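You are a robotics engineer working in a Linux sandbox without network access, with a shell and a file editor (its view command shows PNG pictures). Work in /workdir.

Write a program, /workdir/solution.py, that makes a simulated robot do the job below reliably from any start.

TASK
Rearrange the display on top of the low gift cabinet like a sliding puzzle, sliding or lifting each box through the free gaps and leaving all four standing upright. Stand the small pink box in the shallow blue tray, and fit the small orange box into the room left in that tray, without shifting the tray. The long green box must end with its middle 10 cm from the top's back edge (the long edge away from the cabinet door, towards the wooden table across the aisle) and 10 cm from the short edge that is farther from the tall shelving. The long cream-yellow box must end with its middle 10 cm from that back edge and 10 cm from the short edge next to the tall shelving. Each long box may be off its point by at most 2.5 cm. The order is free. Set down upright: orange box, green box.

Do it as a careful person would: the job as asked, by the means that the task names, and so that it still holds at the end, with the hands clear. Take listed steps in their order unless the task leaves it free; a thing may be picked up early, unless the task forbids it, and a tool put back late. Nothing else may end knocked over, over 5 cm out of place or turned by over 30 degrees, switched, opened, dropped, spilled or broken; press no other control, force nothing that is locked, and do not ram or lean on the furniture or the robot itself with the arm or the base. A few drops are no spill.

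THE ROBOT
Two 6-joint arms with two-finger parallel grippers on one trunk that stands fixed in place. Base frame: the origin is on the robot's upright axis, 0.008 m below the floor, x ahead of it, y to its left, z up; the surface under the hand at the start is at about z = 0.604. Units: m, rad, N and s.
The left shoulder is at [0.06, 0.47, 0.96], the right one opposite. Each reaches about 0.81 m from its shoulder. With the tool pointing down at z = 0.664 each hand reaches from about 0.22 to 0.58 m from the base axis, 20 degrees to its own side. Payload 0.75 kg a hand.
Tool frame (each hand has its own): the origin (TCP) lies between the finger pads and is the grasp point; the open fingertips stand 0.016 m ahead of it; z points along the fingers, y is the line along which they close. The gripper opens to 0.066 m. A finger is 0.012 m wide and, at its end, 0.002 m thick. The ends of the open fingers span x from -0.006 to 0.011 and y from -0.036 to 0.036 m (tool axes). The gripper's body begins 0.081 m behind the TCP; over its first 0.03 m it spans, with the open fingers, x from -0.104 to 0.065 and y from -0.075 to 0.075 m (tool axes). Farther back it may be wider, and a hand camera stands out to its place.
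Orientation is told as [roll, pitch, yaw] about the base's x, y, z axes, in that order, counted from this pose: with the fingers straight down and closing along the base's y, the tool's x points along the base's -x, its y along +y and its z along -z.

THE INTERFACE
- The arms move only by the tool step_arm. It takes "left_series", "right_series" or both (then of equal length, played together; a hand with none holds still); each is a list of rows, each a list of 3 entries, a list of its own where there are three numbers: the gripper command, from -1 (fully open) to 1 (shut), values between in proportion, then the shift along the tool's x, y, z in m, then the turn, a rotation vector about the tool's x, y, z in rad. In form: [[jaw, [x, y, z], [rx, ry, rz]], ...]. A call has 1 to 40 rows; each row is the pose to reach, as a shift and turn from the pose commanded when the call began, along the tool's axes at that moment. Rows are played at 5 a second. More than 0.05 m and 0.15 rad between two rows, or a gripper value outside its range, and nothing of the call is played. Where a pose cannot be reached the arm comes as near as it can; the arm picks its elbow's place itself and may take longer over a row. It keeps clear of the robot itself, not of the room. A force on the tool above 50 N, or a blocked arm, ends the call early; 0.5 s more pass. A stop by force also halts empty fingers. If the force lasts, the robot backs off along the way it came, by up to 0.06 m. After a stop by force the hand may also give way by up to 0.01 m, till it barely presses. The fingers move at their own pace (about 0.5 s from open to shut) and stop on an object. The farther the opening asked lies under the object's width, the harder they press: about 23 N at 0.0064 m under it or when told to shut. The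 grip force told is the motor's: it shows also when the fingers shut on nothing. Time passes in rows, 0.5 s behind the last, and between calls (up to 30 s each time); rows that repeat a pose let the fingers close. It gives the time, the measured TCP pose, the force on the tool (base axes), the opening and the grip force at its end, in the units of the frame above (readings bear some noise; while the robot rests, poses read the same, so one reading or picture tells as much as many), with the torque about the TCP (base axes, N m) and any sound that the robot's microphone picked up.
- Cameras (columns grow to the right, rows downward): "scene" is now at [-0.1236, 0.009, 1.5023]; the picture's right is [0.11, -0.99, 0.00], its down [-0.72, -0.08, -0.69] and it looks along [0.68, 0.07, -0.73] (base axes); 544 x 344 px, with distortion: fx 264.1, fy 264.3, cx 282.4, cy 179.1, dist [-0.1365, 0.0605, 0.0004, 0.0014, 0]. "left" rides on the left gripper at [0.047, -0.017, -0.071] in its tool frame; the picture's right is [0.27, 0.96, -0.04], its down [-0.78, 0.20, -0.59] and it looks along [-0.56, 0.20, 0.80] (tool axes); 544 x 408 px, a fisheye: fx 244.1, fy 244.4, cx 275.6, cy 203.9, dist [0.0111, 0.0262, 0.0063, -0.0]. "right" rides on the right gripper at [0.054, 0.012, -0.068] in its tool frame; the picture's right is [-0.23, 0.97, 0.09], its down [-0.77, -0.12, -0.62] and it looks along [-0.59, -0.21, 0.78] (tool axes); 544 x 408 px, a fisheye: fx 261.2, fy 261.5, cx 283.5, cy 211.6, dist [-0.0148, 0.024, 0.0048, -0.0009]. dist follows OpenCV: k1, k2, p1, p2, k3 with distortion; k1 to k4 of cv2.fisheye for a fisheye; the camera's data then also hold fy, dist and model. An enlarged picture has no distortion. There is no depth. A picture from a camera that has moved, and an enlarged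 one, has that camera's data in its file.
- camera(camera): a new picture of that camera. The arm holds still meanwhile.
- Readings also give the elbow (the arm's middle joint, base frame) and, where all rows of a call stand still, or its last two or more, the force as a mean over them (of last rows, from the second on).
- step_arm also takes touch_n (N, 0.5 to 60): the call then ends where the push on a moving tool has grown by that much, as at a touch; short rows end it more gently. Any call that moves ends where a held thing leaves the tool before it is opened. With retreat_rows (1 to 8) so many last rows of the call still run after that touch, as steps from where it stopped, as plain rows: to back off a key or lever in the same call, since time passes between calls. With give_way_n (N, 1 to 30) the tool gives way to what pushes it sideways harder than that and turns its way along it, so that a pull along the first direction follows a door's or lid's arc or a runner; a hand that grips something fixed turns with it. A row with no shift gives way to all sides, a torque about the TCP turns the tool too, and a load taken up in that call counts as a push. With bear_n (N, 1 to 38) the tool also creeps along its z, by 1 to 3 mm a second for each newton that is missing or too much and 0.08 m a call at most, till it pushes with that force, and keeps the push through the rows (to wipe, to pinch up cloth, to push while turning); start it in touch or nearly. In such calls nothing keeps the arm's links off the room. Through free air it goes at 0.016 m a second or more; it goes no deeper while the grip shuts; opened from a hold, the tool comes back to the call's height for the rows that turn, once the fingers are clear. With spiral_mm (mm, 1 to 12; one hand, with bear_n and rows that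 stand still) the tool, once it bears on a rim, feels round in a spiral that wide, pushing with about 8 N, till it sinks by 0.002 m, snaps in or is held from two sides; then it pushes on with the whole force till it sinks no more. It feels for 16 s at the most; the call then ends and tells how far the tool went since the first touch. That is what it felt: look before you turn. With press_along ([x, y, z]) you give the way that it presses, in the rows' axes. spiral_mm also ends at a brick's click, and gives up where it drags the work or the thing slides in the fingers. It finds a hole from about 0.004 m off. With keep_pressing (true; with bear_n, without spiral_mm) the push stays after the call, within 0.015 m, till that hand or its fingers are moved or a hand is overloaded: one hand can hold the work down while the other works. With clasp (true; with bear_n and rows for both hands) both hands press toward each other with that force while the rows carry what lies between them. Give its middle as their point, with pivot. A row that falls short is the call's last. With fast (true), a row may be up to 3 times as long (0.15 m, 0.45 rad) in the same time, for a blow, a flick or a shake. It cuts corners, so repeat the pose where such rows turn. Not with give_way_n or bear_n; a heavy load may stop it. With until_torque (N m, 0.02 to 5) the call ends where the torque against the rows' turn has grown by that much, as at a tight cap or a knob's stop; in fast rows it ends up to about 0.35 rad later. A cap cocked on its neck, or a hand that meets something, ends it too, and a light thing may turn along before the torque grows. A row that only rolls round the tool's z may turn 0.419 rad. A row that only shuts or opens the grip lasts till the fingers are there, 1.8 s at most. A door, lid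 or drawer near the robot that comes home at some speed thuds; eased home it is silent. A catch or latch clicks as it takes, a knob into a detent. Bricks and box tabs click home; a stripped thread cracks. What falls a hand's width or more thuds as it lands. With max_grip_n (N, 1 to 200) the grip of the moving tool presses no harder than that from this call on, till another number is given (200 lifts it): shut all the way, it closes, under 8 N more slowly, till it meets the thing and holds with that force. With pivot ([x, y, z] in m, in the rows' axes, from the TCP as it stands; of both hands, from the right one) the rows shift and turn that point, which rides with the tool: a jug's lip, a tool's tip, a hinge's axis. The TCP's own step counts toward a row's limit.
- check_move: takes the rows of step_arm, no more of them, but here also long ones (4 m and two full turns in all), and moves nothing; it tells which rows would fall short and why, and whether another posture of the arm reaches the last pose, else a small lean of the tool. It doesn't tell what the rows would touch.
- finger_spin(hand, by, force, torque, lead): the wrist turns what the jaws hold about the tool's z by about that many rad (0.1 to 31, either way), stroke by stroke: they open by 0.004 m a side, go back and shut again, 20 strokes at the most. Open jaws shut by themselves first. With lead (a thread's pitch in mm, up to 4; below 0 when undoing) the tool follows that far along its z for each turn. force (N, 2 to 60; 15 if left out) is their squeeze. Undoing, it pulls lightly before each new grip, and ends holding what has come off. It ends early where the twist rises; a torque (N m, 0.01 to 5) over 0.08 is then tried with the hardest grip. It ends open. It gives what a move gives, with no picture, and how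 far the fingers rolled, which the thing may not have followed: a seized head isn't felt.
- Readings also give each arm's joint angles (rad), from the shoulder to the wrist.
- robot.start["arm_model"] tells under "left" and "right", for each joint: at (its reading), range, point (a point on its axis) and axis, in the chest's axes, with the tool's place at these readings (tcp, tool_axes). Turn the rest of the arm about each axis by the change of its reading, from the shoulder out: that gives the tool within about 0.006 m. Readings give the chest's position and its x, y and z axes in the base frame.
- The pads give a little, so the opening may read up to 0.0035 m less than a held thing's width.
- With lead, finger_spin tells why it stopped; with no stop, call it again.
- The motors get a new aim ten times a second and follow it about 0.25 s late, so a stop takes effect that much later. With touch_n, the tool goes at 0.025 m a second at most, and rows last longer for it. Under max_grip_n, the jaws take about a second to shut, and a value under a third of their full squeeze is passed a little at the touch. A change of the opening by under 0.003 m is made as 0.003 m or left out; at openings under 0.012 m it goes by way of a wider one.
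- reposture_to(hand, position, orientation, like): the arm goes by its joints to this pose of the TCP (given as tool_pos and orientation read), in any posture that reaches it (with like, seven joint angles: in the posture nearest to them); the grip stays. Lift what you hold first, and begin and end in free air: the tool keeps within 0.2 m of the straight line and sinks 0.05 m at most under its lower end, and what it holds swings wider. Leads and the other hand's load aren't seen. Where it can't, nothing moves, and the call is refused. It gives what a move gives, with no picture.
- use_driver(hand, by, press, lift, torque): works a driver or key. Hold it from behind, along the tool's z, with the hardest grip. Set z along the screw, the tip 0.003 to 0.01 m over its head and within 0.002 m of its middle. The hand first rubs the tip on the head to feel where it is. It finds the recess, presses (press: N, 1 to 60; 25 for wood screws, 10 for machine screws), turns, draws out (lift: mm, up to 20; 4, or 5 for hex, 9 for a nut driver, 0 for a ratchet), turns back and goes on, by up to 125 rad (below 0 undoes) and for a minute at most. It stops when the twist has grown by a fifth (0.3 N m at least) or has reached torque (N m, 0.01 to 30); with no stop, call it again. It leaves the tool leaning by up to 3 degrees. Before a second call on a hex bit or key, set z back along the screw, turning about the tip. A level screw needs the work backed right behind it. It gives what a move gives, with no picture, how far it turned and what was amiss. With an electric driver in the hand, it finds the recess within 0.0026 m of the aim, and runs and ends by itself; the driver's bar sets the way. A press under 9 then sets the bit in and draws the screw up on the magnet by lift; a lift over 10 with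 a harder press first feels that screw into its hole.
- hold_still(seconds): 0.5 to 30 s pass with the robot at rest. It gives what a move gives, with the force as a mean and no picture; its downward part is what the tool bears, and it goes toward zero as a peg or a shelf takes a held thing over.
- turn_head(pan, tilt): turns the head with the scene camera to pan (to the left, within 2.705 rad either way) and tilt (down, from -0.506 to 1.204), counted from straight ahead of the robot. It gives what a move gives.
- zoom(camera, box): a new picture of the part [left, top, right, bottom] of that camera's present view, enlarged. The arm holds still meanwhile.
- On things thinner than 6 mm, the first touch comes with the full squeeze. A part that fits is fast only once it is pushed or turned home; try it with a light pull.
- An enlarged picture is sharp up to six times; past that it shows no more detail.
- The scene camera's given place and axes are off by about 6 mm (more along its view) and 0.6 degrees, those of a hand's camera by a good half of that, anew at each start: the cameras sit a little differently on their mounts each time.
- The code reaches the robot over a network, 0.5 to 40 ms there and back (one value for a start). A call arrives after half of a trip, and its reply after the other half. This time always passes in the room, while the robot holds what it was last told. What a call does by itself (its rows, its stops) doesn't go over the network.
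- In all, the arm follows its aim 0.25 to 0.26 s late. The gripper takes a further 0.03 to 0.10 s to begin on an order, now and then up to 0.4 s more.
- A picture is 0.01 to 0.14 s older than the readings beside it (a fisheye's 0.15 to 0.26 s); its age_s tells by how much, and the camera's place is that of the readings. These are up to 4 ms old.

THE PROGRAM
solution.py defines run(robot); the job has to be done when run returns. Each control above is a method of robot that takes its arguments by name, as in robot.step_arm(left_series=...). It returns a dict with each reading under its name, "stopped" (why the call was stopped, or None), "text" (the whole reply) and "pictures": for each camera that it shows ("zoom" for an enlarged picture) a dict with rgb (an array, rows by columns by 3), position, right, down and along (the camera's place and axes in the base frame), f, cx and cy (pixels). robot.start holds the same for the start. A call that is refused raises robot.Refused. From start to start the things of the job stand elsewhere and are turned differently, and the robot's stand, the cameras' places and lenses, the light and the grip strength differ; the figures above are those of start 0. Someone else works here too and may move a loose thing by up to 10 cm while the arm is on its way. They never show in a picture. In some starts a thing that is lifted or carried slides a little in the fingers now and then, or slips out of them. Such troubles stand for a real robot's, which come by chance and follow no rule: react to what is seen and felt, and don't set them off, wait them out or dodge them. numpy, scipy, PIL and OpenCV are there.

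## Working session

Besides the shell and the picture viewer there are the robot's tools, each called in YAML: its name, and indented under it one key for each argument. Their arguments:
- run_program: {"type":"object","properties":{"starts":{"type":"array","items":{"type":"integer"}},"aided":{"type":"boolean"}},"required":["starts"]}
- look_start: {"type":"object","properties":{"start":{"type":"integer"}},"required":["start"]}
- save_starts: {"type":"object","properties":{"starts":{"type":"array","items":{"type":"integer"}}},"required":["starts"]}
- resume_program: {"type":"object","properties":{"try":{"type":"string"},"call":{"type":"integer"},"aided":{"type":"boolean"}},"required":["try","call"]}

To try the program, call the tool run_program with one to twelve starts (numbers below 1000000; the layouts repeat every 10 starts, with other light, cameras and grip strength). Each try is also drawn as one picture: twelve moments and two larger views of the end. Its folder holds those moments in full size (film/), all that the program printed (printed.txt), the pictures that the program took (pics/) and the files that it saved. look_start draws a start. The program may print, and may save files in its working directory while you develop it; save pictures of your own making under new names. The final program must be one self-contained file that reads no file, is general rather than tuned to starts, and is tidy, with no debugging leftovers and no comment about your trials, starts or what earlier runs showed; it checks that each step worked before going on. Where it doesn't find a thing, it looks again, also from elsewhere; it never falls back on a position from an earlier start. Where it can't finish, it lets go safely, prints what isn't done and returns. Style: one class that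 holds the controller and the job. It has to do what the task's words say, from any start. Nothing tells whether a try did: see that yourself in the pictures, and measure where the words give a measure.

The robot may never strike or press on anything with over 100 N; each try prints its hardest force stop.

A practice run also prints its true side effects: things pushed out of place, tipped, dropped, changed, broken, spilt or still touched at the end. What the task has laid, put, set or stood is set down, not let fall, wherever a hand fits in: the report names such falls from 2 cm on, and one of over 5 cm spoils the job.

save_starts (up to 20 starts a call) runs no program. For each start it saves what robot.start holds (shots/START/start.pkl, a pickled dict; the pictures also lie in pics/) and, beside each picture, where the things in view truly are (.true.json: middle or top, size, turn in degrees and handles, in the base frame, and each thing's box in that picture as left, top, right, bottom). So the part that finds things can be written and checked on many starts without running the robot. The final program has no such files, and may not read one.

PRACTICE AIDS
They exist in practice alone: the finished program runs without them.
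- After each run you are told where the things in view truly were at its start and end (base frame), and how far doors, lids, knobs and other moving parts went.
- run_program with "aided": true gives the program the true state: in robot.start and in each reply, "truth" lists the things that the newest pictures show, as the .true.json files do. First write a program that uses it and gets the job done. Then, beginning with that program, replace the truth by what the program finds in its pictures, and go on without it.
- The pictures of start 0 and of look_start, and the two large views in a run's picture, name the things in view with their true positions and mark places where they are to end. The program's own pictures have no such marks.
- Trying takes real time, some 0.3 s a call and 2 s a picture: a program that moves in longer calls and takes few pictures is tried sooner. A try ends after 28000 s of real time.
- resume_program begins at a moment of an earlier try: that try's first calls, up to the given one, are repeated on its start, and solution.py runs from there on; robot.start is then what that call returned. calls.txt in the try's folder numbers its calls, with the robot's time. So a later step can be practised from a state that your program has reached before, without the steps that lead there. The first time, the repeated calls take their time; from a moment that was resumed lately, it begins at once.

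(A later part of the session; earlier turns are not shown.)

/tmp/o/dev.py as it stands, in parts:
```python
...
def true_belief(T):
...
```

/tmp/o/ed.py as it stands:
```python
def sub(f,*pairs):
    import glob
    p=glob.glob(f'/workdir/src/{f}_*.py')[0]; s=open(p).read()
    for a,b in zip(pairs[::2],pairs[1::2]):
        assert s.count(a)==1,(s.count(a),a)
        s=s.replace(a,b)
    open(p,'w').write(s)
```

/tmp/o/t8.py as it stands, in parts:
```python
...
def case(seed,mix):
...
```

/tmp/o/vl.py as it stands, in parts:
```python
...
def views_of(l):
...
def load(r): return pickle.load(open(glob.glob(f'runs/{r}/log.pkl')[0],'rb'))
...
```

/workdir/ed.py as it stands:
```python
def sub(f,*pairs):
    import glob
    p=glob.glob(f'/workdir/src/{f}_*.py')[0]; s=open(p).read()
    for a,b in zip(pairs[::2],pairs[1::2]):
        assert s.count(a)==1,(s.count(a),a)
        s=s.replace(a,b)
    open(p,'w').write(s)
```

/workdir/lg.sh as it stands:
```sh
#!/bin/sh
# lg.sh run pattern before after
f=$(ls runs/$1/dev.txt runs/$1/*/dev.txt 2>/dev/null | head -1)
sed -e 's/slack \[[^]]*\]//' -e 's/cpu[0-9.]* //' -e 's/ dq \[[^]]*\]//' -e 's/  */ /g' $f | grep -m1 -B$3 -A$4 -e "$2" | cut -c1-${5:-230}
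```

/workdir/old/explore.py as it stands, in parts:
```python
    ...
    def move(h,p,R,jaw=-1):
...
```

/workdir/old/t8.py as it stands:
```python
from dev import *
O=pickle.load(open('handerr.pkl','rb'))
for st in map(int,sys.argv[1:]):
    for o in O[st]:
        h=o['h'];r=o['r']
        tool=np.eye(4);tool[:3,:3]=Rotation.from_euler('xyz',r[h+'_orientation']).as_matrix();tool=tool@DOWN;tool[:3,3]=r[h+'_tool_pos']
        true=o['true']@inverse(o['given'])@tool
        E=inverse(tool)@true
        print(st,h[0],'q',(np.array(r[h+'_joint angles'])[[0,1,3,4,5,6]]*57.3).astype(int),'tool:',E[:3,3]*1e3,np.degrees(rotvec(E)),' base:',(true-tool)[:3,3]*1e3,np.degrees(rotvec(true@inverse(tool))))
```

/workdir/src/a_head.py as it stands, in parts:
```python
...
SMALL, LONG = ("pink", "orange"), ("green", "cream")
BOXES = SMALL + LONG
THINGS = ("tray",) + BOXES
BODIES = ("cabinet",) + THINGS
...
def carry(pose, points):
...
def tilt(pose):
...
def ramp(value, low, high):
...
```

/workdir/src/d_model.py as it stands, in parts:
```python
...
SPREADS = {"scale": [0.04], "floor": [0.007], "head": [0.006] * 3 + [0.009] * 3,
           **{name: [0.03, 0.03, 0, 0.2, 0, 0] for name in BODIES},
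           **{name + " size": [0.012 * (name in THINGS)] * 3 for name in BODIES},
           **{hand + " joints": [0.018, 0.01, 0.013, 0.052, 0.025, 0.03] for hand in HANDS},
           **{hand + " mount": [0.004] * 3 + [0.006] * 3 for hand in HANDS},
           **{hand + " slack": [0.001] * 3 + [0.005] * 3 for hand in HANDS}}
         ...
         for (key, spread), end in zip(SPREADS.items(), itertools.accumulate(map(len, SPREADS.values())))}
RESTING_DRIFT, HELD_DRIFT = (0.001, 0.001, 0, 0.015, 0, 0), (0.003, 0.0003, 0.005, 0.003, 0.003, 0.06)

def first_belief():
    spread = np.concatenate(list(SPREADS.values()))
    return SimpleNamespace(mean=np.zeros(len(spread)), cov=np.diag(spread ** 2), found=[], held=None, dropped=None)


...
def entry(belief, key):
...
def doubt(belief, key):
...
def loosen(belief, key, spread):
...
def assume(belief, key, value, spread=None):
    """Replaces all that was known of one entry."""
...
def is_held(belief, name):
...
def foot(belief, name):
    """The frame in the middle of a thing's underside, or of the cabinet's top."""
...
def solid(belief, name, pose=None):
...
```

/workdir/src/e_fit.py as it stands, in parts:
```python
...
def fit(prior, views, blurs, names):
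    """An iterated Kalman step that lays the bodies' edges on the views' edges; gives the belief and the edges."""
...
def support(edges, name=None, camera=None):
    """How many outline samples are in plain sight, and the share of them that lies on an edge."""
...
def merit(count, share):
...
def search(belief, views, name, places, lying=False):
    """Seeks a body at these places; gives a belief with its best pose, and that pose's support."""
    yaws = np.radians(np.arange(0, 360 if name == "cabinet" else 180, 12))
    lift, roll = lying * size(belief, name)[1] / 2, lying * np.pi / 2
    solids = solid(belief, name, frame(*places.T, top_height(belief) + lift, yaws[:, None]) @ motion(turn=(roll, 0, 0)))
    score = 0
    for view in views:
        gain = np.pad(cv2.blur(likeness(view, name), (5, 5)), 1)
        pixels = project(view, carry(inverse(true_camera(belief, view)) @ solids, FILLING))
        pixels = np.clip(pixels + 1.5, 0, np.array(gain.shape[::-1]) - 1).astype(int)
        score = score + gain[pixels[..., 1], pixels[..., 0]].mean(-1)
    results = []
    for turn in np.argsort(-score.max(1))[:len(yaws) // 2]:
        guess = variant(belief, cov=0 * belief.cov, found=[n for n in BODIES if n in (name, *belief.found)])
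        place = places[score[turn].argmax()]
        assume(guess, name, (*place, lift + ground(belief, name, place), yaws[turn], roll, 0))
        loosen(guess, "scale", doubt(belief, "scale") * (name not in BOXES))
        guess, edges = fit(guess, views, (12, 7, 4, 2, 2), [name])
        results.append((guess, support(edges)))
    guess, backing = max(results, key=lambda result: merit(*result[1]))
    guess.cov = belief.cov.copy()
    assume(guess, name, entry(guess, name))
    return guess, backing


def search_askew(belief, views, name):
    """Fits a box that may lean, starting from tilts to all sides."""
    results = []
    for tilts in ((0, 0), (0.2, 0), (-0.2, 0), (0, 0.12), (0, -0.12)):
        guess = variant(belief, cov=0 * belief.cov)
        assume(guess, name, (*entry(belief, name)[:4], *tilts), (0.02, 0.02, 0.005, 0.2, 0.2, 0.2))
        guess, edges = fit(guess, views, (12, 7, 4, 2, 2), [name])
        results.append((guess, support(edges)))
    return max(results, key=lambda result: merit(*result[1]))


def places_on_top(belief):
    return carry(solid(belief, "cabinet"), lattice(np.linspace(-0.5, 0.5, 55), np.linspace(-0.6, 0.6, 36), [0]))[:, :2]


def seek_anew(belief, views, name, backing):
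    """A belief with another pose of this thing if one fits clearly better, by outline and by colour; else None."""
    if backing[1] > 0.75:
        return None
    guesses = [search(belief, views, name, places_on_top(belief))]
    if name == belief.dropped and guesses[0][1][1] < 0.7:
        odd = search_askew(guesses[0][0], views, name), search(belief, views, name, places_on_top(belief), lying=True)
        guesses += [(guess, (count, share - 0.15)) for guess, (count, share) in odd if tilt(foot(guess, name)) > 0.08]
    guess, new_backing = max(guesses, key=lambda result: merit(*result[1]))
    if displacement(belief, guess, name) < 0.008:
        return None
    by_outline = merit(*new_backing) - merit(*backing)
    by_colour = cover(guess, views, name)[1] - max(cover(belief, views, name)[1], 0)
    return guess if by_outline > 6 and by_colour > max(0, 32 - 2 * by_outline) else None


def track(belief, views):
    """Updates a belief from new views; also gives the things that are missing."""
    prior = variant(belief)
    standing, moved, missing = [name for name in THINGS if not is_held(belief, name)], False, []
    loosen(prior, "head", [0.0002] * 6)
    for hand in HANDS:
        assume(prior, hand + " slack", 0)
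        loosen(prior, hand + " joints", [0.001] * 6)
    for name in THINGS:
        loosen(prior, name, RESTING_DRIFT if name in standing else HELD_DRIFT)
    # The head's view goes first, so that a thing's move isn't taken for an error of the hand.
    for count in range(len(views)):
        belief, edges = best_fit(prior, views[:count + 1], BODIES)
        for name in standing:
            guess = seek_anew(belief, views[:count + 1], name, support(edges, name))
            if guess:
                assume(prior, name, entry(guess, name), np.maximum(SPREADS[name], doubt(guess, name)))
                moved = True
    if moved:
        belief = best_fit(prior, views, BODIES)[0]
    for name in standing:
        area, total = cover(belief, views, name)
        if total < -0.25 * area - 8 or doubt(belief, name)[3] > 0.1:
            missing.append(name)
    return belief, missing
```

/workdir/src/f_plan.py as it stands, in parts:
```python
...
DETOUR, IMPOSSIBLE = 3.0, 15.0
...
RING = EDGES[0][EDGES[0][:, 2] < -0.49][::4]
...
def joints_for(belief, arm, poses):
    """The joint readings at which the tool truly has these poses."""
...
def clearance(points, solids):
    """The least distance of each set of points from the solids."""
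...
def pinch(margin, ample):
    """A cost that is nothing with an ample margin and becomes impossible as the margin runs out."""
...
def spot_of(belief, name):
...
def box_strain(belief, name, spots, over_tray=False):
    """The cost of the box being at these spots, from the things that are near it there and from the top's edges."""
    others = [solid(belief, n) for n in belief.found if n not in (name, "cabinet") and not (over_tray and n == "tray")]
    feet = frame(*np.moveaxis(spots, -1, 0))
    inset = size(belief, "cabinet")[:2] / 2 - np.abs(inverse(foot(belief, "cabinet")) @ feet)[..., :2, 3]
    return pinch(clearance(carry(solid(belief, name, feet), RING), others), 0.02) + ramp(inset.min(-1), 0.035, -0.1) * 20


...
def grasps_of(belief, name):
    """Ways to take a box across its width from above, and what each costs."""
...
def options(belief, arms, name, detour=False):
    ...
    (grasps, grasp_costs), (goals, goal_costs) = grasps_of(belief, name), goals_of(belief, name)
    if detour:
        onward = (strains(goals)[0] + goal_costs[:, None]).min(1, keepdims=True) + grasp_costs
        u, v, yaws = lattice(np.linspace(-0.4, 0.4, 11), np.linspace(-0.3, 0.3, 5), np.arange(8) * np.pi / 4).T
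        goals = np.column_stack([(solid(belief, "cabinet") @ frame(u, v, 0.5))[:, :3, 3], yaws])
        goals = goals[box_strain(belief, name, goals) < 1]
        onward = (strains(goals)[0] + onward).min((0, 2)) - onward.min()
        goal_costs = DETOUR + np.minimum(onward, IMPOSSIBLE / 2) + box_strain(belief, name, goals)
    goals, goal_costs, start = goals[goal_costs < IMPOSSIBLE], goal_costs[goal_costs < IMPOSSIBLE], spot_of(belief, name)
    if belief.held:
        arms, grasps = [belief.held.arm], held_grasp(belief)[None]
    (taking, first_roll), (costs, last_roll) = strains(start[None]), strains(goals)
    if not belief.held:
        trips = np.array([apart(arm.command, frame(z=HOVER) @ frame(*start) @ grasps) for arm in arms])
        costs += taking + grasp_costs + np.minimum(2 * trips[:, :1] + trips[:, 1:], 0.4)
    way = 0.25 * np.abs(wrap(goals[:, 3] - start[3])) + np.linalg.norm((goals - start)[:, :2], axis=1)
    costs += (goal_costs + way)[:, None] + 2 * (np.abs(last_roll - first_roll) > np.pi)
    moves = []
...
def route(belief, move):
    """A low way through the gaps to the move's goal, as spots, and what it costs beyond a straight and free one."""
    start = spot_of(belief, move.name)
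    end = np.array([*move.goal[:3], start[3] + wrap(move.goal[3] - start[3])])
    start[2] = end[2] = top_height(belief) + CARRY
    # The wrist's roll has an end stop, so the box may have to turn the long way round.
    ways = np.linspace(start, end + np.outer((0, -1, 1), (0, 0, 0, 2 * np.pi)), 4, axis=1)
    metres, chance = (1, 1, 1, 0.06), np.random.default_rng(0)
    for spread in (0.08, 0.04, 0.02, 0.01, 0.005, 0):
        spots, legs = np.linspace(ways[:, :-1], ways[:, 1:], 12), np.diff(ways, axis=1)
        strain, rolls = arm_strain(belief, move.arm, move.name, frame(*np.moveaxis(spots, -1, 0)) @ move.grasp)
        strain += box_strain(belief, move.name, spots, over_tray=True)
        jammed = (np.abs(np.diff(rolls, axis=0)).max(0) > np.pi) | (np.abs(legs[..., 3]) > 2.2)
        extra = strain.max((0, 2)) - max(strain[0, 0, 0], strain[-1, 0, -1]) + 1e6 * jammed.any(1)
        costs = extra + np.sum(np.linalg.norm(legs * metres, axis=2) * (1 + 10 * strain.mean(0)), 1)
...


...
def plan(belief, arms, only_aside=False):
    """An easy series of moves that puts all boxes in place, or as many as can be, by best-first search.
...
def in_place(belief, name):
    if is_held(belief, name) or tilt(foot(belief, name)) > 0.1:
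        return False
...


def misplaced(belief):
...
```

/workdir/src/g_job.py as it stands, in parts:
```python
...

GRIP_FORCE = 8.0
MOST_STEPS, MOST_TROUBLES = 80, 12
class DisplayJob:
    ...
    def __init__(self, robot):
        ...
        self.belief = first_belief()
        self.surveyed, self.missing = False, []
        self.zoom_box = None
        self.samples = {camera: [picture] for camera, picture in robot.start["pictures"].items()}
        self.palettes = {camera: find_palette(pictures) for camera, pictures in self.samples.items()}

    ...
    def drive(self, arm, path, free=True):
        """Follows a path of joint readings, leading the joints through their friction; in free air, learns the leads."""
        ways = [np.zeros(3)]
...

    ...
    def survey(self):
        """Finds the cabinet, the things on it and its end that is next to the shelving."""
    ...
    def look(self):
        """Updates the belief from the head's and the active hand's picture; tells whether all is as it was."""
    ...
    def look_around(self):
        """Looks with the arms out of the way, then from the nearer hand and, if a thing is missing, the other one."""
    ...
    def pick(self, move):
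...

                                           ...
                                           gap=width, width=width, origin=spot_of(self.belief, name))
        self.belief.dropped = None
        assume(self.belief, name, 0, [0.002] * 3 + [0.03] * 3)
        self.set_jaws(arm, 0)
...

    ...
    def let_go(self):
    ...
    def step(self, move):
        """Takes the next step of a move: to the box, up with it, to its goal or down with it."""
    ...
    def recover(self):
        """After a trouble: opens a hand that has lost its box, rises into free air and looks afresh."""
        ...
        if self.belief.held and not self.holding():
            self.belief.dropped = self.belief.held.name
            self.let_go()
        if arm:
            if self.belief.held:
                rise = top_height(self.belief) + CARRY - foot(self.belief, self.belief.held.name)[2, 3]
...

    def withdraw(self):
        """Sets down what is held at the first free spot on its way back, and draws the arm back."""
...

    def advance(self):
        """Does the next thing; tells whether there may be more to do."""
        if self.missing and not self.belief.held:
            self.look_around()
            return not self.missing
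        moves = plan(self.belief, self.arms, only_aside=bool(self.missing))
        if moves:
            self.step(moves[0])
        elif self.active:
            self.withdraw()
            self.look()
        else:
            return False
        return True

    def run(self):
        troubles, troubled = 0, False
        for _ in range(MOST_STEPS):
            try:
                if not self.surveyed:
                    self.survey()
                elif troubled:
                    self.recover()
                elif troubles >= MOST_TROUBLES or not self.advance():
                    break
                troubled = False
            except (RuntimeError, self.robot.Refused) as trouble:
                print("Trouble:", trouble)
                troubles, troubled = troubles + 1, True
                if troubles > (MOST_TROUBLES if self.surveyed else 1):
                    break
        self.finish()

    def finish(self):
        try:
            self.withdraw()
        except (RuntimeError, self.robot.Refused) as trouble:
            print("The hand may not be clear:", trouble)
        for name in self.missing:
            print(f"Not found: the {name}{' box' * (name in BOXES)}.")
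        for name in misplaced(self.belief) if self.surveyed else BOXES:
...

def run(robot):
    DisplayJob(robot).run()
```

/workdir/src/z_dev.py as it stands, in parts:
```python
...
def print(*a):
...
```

```bash
cd /workdir && export OMP_NUM_THREADS=1 && python3 - <<'E'
from ed import sub
s=open('src/e_fit.py').read()
a=s.index('def search_askew'); b=s.index('def places_on_top')
open('src/e_fit.py','w').write(s[:a]+s[b:])
sub('e', '''    results = []
    for turn in np.argsort''','''    results, spread = [], DROPPED_SPREAD if name == belief.dropped else SPREADS[name]
    for turn in np.argsort''',
"yaws[turn], roll, 0))\n", "yaws[turn], roll, 0), spread)\n",
"    assume(guess, name, entry(guess, name))\n", "    assume(guess, name, entry(guess, name), spread)\n",
'''    guesses = [search(belief, views, name, places_on_top(belief))]
    if name == belief.dropped and guesses[0][1][1] < 0.7:
        odd = search_askew(guesses[0][0], views, name), search(belief, views, name, places_on_top(belief), lying=True)
        guesses += [(guess, (count, share - 0.15)) for guess, (count, share) in odd if tilt(foot(guess, name)) > 0.08]
    guess, new_backing = max(guesses, key=lambda result: merit(*result[1]))
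''','''    guess, new_backing = search(belief, views, name, places_on_top(belief))
    if name == belief.dropped and new_backing[1] < 0.7:
        toppled, (count, share) = search(belief, views, name, places_on_top(belief), lying=True)
        if merit(count, share - 0.15) > merit(*new_backing):
            guess, new_backing = toppled, (count, share)
''', "np.maximum(SPREADS[name], doubt(guess, name)))", "doubt(guess, name))")
sub('d', "RESTING_DRIFT, HELD_DRIFT =", "DROPPED_SPREAD = (0.02, 0.02, 0.006, 0.2, 0.15, 0.15)\nRESTING_DRIFT, HELD_DRIFT =")
sub('g', '''            self.belief.dropped = self.belief.held.name
            self.let_go()
''','''            self.belief.dropped = self.belief.held.name
            self.let_go()
            loosen(self.belief, self.belief.dropped, DROPPED_SPREAD)
''', "GRIP_FORCE = 8.0", "GRIP_FORCE = 7.0")
sub('f', "tilt(foot(belief, name)) > 0.1:", "tilt(foot(belief, name)) > 0.06:")
E
cat > t22.py <<'E'
"""after a drop: track on through the following looks"""
from vl import *
import copy
for r in sys.argv[1:]:
    L=load(r)['looks']; b=None
    for k,l in enumerate(L):
        if k and L[k-1]['after'].held and not l['before'].held:
            n=L[k-1]['after'].held.name; T=l['truth']; tb=true_belief(T)
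            if T[n]['tilt']>2 or not in_place(tb,n):
                b=copy.deepcopy(l['before']); b.dropped=n; loosen(b,n,DROPPED_SPREAD); left=3; print('\n',r,k,n,'true tilt',T[n]['tilt'],end=': ')
        if b is None: continue
        if l['before'].held or not left: b=None; continue
        left-=1; T=l['truth']; b,ms=track(b,views_of(l)); d={m:solid(b,m)[:3,3]-T[m]['centre'] for m in THINGS}
        print('%.0f'%np.degrees(tilt(foot(b,n))),np.round(1e3*(d[n]-np.median([d[m] for m in THINGS if m!=n],0))).astype(int),ms or '',end='| ',flush=True)
E
python3 t22.py 024_start{40,31,42,43,34} 015_start28 > /tmp/a.txt & python3 t22.py 024_start{45,46,49} 023_start41 022_start32 > /tmp/b.txt; wait; cat /tmp/a.txt /tmp/b.txt
```

```text
 024_start40 6 pink true tilt 0: 0 [ 1  1 -2] | 1 [ 0  1 -1] | 0 [0 0 0] | 
 024_start31 7 pink true tilt 8: 8 [ 3  0 -3] | 8 [ 2  0 -3] | 7 [ 1  0 -1] | 
 024_start31 29 green true tilt 0: 6 [-4 -1  4] | 1 [ 1 -1  2] | 1 [ 1 -1  1] | 
 024_start42 6 pink true tilt 8: 9 [ 1  0 -1] | 9 [-1  0  0] | 9 [-1  0  0] | 
 024_start43 13 pink true tilt 90: 90 [ 0  0 -4] | 90 [ 0  0 -3] | 90 [ 0  0 -3] | 
 024_start34 6 pink true tilt 11: 11 [ 1  1 -3] | 11 [ 0  0 -2] | 11 [ 0  0 -1] | 
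 024_start34 36 cream true tilt 0: 1 [1 0 0] | 1 [ 0 -1  1] | 1 [ 1 -1  1] | 
 024_start45 6 orange true tilt 14: 14 [ 2  0 -2] | 14 [ 1  0 -2] | 14 [ 1  0 -1] | 
 024_start45 11 orange true tilt 7: 7 [2 1 0] | 7 [2 1 0] | 7 [ 2  1 -1] | 
 024_start45 31 green true tilt 0: 0 [0 0 1] | 0 [0 0 0] | 0 [0 0 0] | 
 024_start46 6 pink true tilt 11: 6 [ 9 -5 -6] | 9 [0 0 0] | 9 [ 1 -1  0] | 
 024_start49 20 pink true tilt 11: 10 [-1  1 -1] | 10 [ 0  1 -1] | 10 [-1  1  0] | 
 023_start41 6 cream true tilt 0: 2 [-3 -1  0] | 2 [-2 -1  0] | 2 [-1 -1  0] | 
```

```bash
cd /workdir && ./lg.sh 022_start12 "STEP cream right held" 3 26 220 | sed -e 's/cab [0-9/]* tra [0-9/]* //'; awk 'length>120{print FILENAME": "FNR": "length}' src/[a-y]*.py
```

```text
 jaws #107 0.0 -> 47.5, 7.2 N
 drive #108 r 3 err [2.8 2.4 4.6] F [14.0, 17.5, -15.3]
 look22 #110 t230 pin 91/23 ora 98/69 gre 80/84 cre 55/111 hand 61/126 HELD [ 1.3 -0.6] depth 20.2 lean -19.5 side -0.0 twist 0.0 gap 0.6 
STEP cream right held lean -20 grasp [ 1.3 -0.6 96.1] goal [492. -53. 591.1] 19 vias 2 cost 0.96
 drive #112 r 25 err [-2. -1.1 -2.9] F [-16.7, -16.6, 2.3]
 look23 #114 t240 pin 90/109 ora 100/34 gre 90/77 cre 37/107 hand 69/165 HELD [ 4.4 -0.5] depth 25.8 lean -7.4 side 0.1 twist 0.2 gap 0.6 ERR cream [ 4.3 1.8 11.2] tilt 1
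STEP cream DETOUR right held lean -7 grasp [ 4.4 -0.5 90.5] goal [440.7 -98.9 590.9] 0 vias 0 cost 3.16
 drive #115 r 9 err [-0.1 0.6 2.6] F [16.8, 15.2, -12.9]
 look24 #117 t249 pin 86/98 ora 100/34 gre 91/72 cre 83/118 hand 86/172 HELD [ 5.4 -0.4] depth 12.7 lean -5.7 side 0.1 twist 0.3 gap 0.6 
STEP cream DETOUR right held lean -6 grasp [ 5.4 -0.4 103.6] goal [440.8 -98.9 590.8] 0 vias 0 cost 3.00
 drive #118 r 2 err [-1.7 -0.1 -0.7] F [-13.6, -12.7, 4.1]
 look25 #120 t252 pin 88/92 ora 100/34 gre 90/73 cre 86/119 hand 89/155 HELD [ 5.6 -0.6] depth 12.7 lean -5.6 side 0.1 twist 0.3 gap 0.6 
 drive #121 r 1 err [-0.3 0.1 0. ] F [-13.5, -12.6, 4.0]
 drive #122 r 1 DOWN err [0.1 0.5 1.4] F [-14.9, -14.0, 6.7]
 drive #123 r 1 DOWN err [0.3 0.6 4.3] F [-5.6, -3.8, 9.4]
 jaws #124 58.9 -> 58.5, 0.1 N
 drive #125 r 10 err [0.8 1. 3.5] F [-1.9, -2.2, -8.5]
 look26 #127 t260 pin 88/107 ora 100/34 gre 92/91 cre 81/160 hand 83/273 
STEP orange left free lean 0 grasp [ 0. 0. 88.] goal [509. 150.9 594.6] 166 vias 2 cost 1.47
 drive #128 r 26 err [ 0.6 2.3 -1. ] F [5.8, 10.1, 7.5]
 drive #129 l 22 err [-0.5 -0.1 -2.7] F [-6.2, 12.0, 5.0]
 look27 #131 t272 pin 83/68 ora 82/89 gre 91/97 cre 79/113 hand 81/278 
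STEP orange left free lean 0 grasp [ 0. 0. 88.1] goal [508.8 150.7 594.5] 166 vias 2 cost 1.14
 jaws #132 58.1 -> 59.7, 0.1 N
 drive #133 l 6 err [ 0.4 2.3 -1.5] F [-6.0, 10.5, 6.3]
 drive #134 l 1 err [ 0.7 0.8 -1. ] F [1.6, -1.0, -8.5]
 look28 #136 t278 pin 81/65 ora 75/111 gre 91/74 cre 79/128 hand 79/312 
 drive #137 l 5 err [ 0.5 -0.9 -1. ] F [-5.7, 9.2, 8.3]
 look29 #139 t281 pin 66/72 ora 86/144 gre 94/37 cre 78/105 hand 77/254 
 jaws #140 0.0 -> 37.6, 6.4 N
src/f_plan.py: 71: 121
src/f_plan.py: 147: 121
src/g_job.py: 61: 121
```

```bash
cd /workdir && export OMP_NUM_THREADS=1 && cat > t23.py <<'E'
import re,glob,numpy as np
for f in sorted(glob.glob('runs/0[12][2-9]*/dev.txt')):
    p=None
    for line in open(f):
        if not line.startswith('  look'): continue
        m=re.search(r'HELD \[\s*(\S+)\s+(\S+)\s*\] depth (\S+) lean (\S+) side (\S+) twist (\S+)',line)
        c=np.array(m.groups(),float) if m else None
        if p is not None and c is not None and np.abs(c-p).max()>3: print(f[5:16],line.split()[0],np.round(c-p).astype(int),end='; ')
        p=c
E
python3 t23.py; echo; cat > t21.py <<'E'
"""held-box tracking: re-track each held look, also with an injected slide"""
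from vl import *
import copy
R=np.random.default_rng(0); N=bad=0
for r in sys.argv[1:]:
    L=load(r)
    for k,l in enumerate(L['looks']):
        h=l['before'].held
        if not h or not L['looks'][k-1]['before'].held or L['looks'][k-2]['before'].held: continue
        vs=views_of(l); T=l['truth']
        for slide,turn in ((0,0),(R.uniform(.004,.014),R.uniform(-.27,.27))):
            b=copy.deepcopy(l['before']); b.dropped=first_belief().dropped; entry(b,h.name)[2]-=slide; entry(b,h.name)[5]+=turn
            b,ms=track(b,vs); d={n:solid(b,n)[:3,3]-T[n]['centre'] for n in THINGS}; e=1e3*(d[h.name]-np.median([d[n] for n in THINGS if n!=h.name],0)); N+=1
            if np.abs(e).max()>4.5 or abs(e[2])>2.5 or ms or abs(np.degrees(tilt(foot(b,h.name)))-T[h.name]['tilt'])>2.5: bad+=1; print(r,k,h.name,'%d %.2f'%(slide*1e3,turn),e,ms,'%.2f'%support(fit(b,vs,(1,),BODIES)[1],h.name)[1],flush=True)
print(bad,N)
E
time (python3 t21.py 022_start{37,12,16,22,26,30,31,32,33} > /tmp/a.txt & python3 t21.py 023_start{34,36,38,40,41,42,43,45,46,47,49} > /tmp/b.txt; wait; cat /tmp/a.txt /tmp/b.txt)
```

```text
014_start23 look6 [ 0  0 -7 -1  0  0]; 014_start23 look28 [ 0  0 -4  0  0  0]; 015_start12 look19 [ 1  0 -6 -2  0  0]; 015_start12 look21 [  3   1  -2 -15   0   0]; 015_start12 look29 [ 0  0 -4  0  0  0]; 015_start15 look5 [ 2  0 -8  6  0  0]; 015_start16 look19 [ 1  0  4 -6 -1  0]; 015_start16 look29 [-3  0  2 -3  0  0]; 015_start16 look30 [ -2   1 -11  -4   0   0]; 015_start16 look31 [ 0  0 18 -4  0  0]; 015_start16 look33 [ 0  0 -2  4  0 -1]; 015_start16 look47 [-5 -8 -1 -2  0  0]; 015_start16 look48 [-1 -1 17  5  0  0]; 015_start16 look51 [ 3  6  2 -8  0  0]; 015_start16 look52 [ 2  3 -4 -3  0  0]; 015_start16 look53 [ 1  2 -9  4  0  0]; 015_start16 look54 [ -9 -16 -23 -14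   0   0]; 015_start16 look55 [-3 -5 -1 -6  0  0]; 015_start22 look22 [ 0  0 -4  0  0  0]; 015_start24 look20 [ 0  0 -4  0  0  0]; 015_start27 look5 [-1  0 -5  0  0  0]; 015_start27 look19 [ 0  0 -7 -1  0  0]; 015_start28 look5 [ 1  0 -5 -3  0  0]; 015_start28 look23 [ -1   0 -12  -2   0   0]; 022_start12 look23 [ 3  0  6 12  0  0]; 022_start12 look24 [  1   0 -13   2   0   0]; 022_start22 look5 [ 0  0 -9 -1  0  0]; 022_start22 look19 [-1  0 -5  0  0  0]; 022_start26 look12 [ 1  0 -6  0  0  0]; 022_start30 look7 [-1  0 -9 -2  0  0]; 022_start32 look5 [ 0  0 -8  0  0  0]; 022_start35 look13 [ 0  0 -3 -2  0  0]; 022_start35 look27 [ 0  0 -7 -1  0  0]; 022_start37 look19 [  0   0 -18   0   0   0]; 022_start37 look20 [ 0 -1 -6 -2  0  0]; 022_start37 look27 [-2  0  2  6  0  0]; 022_start37 look28 [ 1  0 -1 -4  0  0]; 022_start37 look32 [ 0  0 -5 -1  0  0]; 022_start37 look36 [ 1  0  4 -3  0  0]; 022_start37 look40 [ 0  0 -1 -3  0  0]; 022_start39 look5 [-1  0 -8  0  0  0]; 023_start34 look6 [ 1  0 -6 -1  0  0]; 023_start41 look32 [ 0  0 -5  0  0  0]; 023_start43 look13 [-1  0 -2 -4  0  0]; 023_start45 look13 [ -1   0 -21   0   0   0]; 023_start46 look27 [ 1  0 -5  1  0  0]; 024_start31 look15 [ 0  0 -6  2  0  0]; 024_start40 look10 [ 1  0 -3 -4  0  0]; 024_start42 look27 [ 0  0 -7  0  0  0]; 024_start45 look24 [ 0  0 -4 -2  0  0]; 024_start46 look36 [ 0  0 -3  0  0  0]; 
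022_start12 23 cream 12 -0.27 [ 5.4  2.3 10.8] [] 0.39
1 72
023_start42 20 cream 7 0.21 [-1.6 -0.4  2.3] [] 0.41
1 88
real	2m2.822s
user	3m8.965s
sys	0m13.814s
```

```bash
cd /workdir && export OMP_NUM_THREADS=1 && python3 - <<'E'
from ed import sub
sub('d', '''    return SimpleNamespace(mean=np.zeros(len(spread)), cov=np.diag(spread ** 2), found=[], held=None, dropped=None)''',
'''    return SimpleNamespace(mean=0 * spread, cov=np.diag(spread ** 2), found=[], held=None, dropped=frozenset())''')
sub('e', "DROPPED_SPREAD if name == belief.dropped", "DROPPED_SPREAD if name in belief.dropped", "if name == belief.dropped and", "if name in belief.dropped and")
sub('f', "    if is_held(belief, name) or tilt(foot(belief, name)) > 0.06:", "    if is_held(belief, name) or name in belief.dropped or tilt(foot(belief, name)) > 0.06:",
"spots, over_tray=True)", "spots, over_tray=move.name in SMALL)",
'''    return pinch(clearance(carry(solid(belief, name, feet), RING), others), 0.02) + ramp(inset.min(-1), 0.035, -0.1) * 20
''','''    room = clearance(carry(solid(belief, name, feet), RING), others)
    return pinch(room, 0.02) + 20 * ramp(inset.min(-1), 0.035, -0.1)
''',
'''    goals, goal_costs, start = goals[goal_costs < IMPOSSIBLE], goal_costs[goal_costs < IMPOSSIBLE], spot_of(belief, name)
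''','''    start, possible = spot_of(belief, name), goal_costs < IMPOSSIBLE
    goals, goal_costs = goals[possible], goal_costs[possible]
''')
s=open('src/g_job.py').read()
a=s.index('    def advance(self):'); b=s.index('def run(robot):')
s=s[:a]+'''    def advance(self):
        """Does the next thing; tells whether there may be more to do."""
        if not self.surveyed:
            self.survey()
        if self.missing and not self.belief.held:
            self.look_around()
            return not self.missing
        moves = plan(self.belief, self.arms, only_aside=bool(self.missing))
        if moves:
            self.step(moves[0])
        elif self.active:
            self.withdraw()
            self.look()
        else:
            return False
        return True

    def attempt(self, action):
        """Gives what the action gives, or True after a trouble, from which the next attempt recovers first."""
        try:
            if self.troubled:
                self.recover()
            self.troubled = False
            return action()
        except (RuntimeError, self.robot.Refused) as trouble:
            print("Trouble:", trouble)
            self.troubles, self.troubled = self.troubles + 1, self.surveyed
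            return True

    def run(self):
        for _ in range(MOST_STEPS):
            if self.troubles >= (MOST_TROUBLES if self.surveyed else 2) or not self.attempt(self.advance):
                break
        for _ in range(3):
            if self.active:
                self.attempt(self.withdraw)
        for name in self.missing:
            print(f"Not found: the {name}{' box' * (name in BOXES)}.")
        for name in misplaced(self.belief) if self.surveyed else BOXES:
            print(f"Not done: the {name} box hasn't been set in its place.")
        if self.active:
            print(f"Not done: the {self.active.hand} hand may not be clear.")


'''+s[b:]
open('src/g_job.py','w').write(s)
sub('g', "        self.surveyed, self.missing = False, []\n", "        self.surveyed, self.missing = False, []\n        self.troubles, self.troubled = 0, False\n",
"        self.belief.dropped = None\n", "        self.belief.dropped -= {name}\n",
'''            self.belief.dropped = self.belief.held.name
            self.let_go()
            loosen(self.belief, self.belief.dropped, DROPPED_SPREAD)
''','''            name = self.belief.held.name
            self.let_go()
            self.belief.dropped |= {name}
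            loosen(self.belief, name, DROPPED_SPREAD)
''', '''"""Follows a path of joint readings, leading the joints through their friction; in free air, learns the leads."""''',
'''"""Follows a path of joint readings with leads against the joints' friction, which it learns in free air."""''')
E
./build.sh; (python3 t2.py 0 1 2 3 4 > /tmp/a.txt; python3 t8.py 0 25 0 >> /tmp/a.txt) & (python3 t2.py 5 6 7 8 9 > /tmp/b.txt; python3 t8.py 0 25 1 >> /tmp/b.txt); wait; cat /tmp/a.txt /tmp/b.txt | sed 's/ [0-9]*s\b//g'
```

```text
1400 solution.py
0 8.6s pin l t0 d18 g(43,0,-90) turn4 v2 c1.1 | cre r t10 d18 g(0,0,0) turn-17 v0 c0.7 | ora l t-20 d18 g(-38,0,-90) turn-6 v2 c2.0 | gre l t0 d18 g(0,0,0) turn0 v0 c0.6
1 1.8s pin l t-30 d8 g(-30,0,-90) turn24 v0 c2.7 | ora l t-10 d18 g(41,0,-90) turn15 v2 c1.7 | gre l t0 d18 g(-7,0,0) turn11 v0 c0.8 | cre r t10 d18 g(0,0,0) turn-8 v0 c0.6
2 7.2s pin l t0 d18 g(43,0,-90) turn72 v2 c1.8 | gre l t0 d18 g(0,0,0) turn5 v0 c0.5 | cre r t-20 d18 g(0,0,-75) turn-78 v0 c1.8 | ora l t-20 d18 g(-43,0,-90) turn75 v0 c1.9
3 1.1s pin r t-30 d8 g(-37,0,-90) turn-16 v0 c3.3 | ora r t-10 d18 g(41,0,-90) turn18 v0 c2.1 | gre l t-10 d18 g(0,0,0) turn-5 v0 c0.7 | cre r t0 d18 g(7,0,0) turn0 v0 c0.7
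4 1.4s pin l t-10 d18 g(-46,0,-90) turn49 v0 c1.1 | ora l t10 d18 g(46,0,-90) turn4 v2 c1.0 | gre l t0 d18 g(0,0,0) turn8 v0 c0.5 | cre l t0 d18 g(0,0,0) turn4 v0 c0.5
19 5 5 0.588 gre l t0 d18 g(0,0,0) turn-13 v0 c0.6 | cre r t10 d18 g(0,0,0) turn0 v0 c0.5 | DETOUR ora r t-10 d18 g(187,26,30) turn0 v0 c3.5 | ora l t-20 d8 g(-31,0,-90) turn60 v0 c2.4 | pin l t10 d18 g(42,0,90) turn0 v0 c1.5
[2.2 2.6 3.2 3.4 3.6]
5 2.4s ora l t-30 d8 g(-31,0,-90) turn49 v2 c4.0 | pin l t10 d8 g(42,0,90) turn0 v2 c2.1 | gre l t0 d18 g(0,0,0) turn-13 v0 c0.6 | cre r t10 d18 g(0,0,0) turn0 v0 c0.5
6 1.8s pin r t0 d18 g(47,0,-90) turn-4 v2 c0.9 | gre r t0 d18 g(0,0,0) turn-17 v0 c0.6 | cre r t30 d8 g(0,0,0) turn-2 v0 c1.4 | ora r t-10 d18 g(-47,0,-90) turn-62 v0 c1.2
7 7.6s gre l t0 d18 g(0,0,-45) turn-45 v0 c1.0 | cre r t30 d18 g(0,0,-15) turn-16 v0 c1.3 | ora l t-10 d18 g(-43,0,-90) turn85 v2 c1.5 | pin l t30 d8 g(38,0,-90) turn-66 v2 c2.9
8 22.4s gre l t20 d18 g(0,0,0) turn0 v0 c0.8 | cre r t0 d18 g(0,0,0) turn6 v0 c0.5 | pin r t20 d18 g(-37,0,-90) turn-14 v2 c2.7 | ora r t0 d18 g(42,0,-90) turn-3 v0 c1.4
9 5.6s gre l t10 d18 g(0,0,0) turn-2 v0 c0.7 | cre r t20 d18 g(0,0,-15) turn-16 v0 c0.9 | pin l t-10 d18 g(37,0,-90) turn81 v2 c2.4 | ora l t0 d18 g(-41,0,-90) turn-83 v0 c1.5
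6 4 5 0.491 gre l t10 d18 g(0,0,30) turn13 v0 c1.2 | cre l t0 d18 g(0,0,0) turn-1 v0 c0.5 | ora l t-20 d18 g(30,0,0) turn34 v0 c1.6 | FAIL ['pink']
13 8 8 0.61 gre l t0 d18 g(0,0,0) turn4 v0 c0.5 | pin r t-20 d18 g(42,0,-90) turn96 v0 c1.9 | ora r t30 d8 g(-27,18,0) turn98 v2 c5.6 | cre r t0 d18 g(0,0,0) turn6 v0 c0.6
16 5 5 0.589 pin l t0 d18 g(-42,0,-90) turn-20 v0 c1.3 | gre l t0 d18 g(0,0,45) turn22 v0 c1.0 | cre r t20 d18 g(0,0,-15) turn2 v0 c0.8 | DETOUR ora r t0 d18 g(136,-156,-41) turn5 v0 c3.5 | ora l t-20 d18 g(42,0,-90) turn131 v2 c2.1
24 3 3 0.588 gre l t20 d18 g(0,0,15) turn17 v0 c1.0 | cre r t0 d18 g(0,0,-30) turn-32 v0 c0.9 | ora r t0 d18 g(46,0,-90) turn53 v0 c1.9 | pin r t-10 d8 g(-27,0,0) turn83 v2 c7.9
[2.1 2.9 3.5 5.1 7.5]
```

```bash
cd /workdir && export OMP_NUM_THREADS=1 && python3 - <<'E'
from t8 import *
np.set_printoptions(precision=2)
b,arms,info=case(6,1)
for n in THINGS: print(n,spot_of(b,n),[round(float(np.linalg.norm(spot_of(b,n)[:2]-a.shoulder[:2])),3) for a in arms])
g,c=grasps_of(b,'pink'); J=joints_for(b,arms[0],foot(b,'pink')@g); print(arms[0].limits); m=np.minimum(J-arms[0].limits[0],arms[0].limits[1]-J); k=m.min(1).argmax(); print(J[k],m[k])
E
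```

```text
tray [0.44 0.37 0.64 1.24] [0.39, 0.919]
pink [ 0.66  0.31  0.64 -1.46] [0.617, 0.985]
orange [0.66 0.51 0.64 0.64] [0.604, 1.148]
green [0.58 0.21 0.64 1.79] [0.577, 0.853]
cream [0.58 0.6  0.64 1.53] [0.535, 1.187]
(array([-3.02, -1.59,  0.58, -2.  ,  0.2 , -3.02]), array([3.03, 1.4 , 2.89, 3.03, 2.18, 3.03]))
[ 0.01  1.41  0.52 -0.74  1.21  1.78] [ 3.02 -0.01 -0.06  1.26  0.97  1.25]
```

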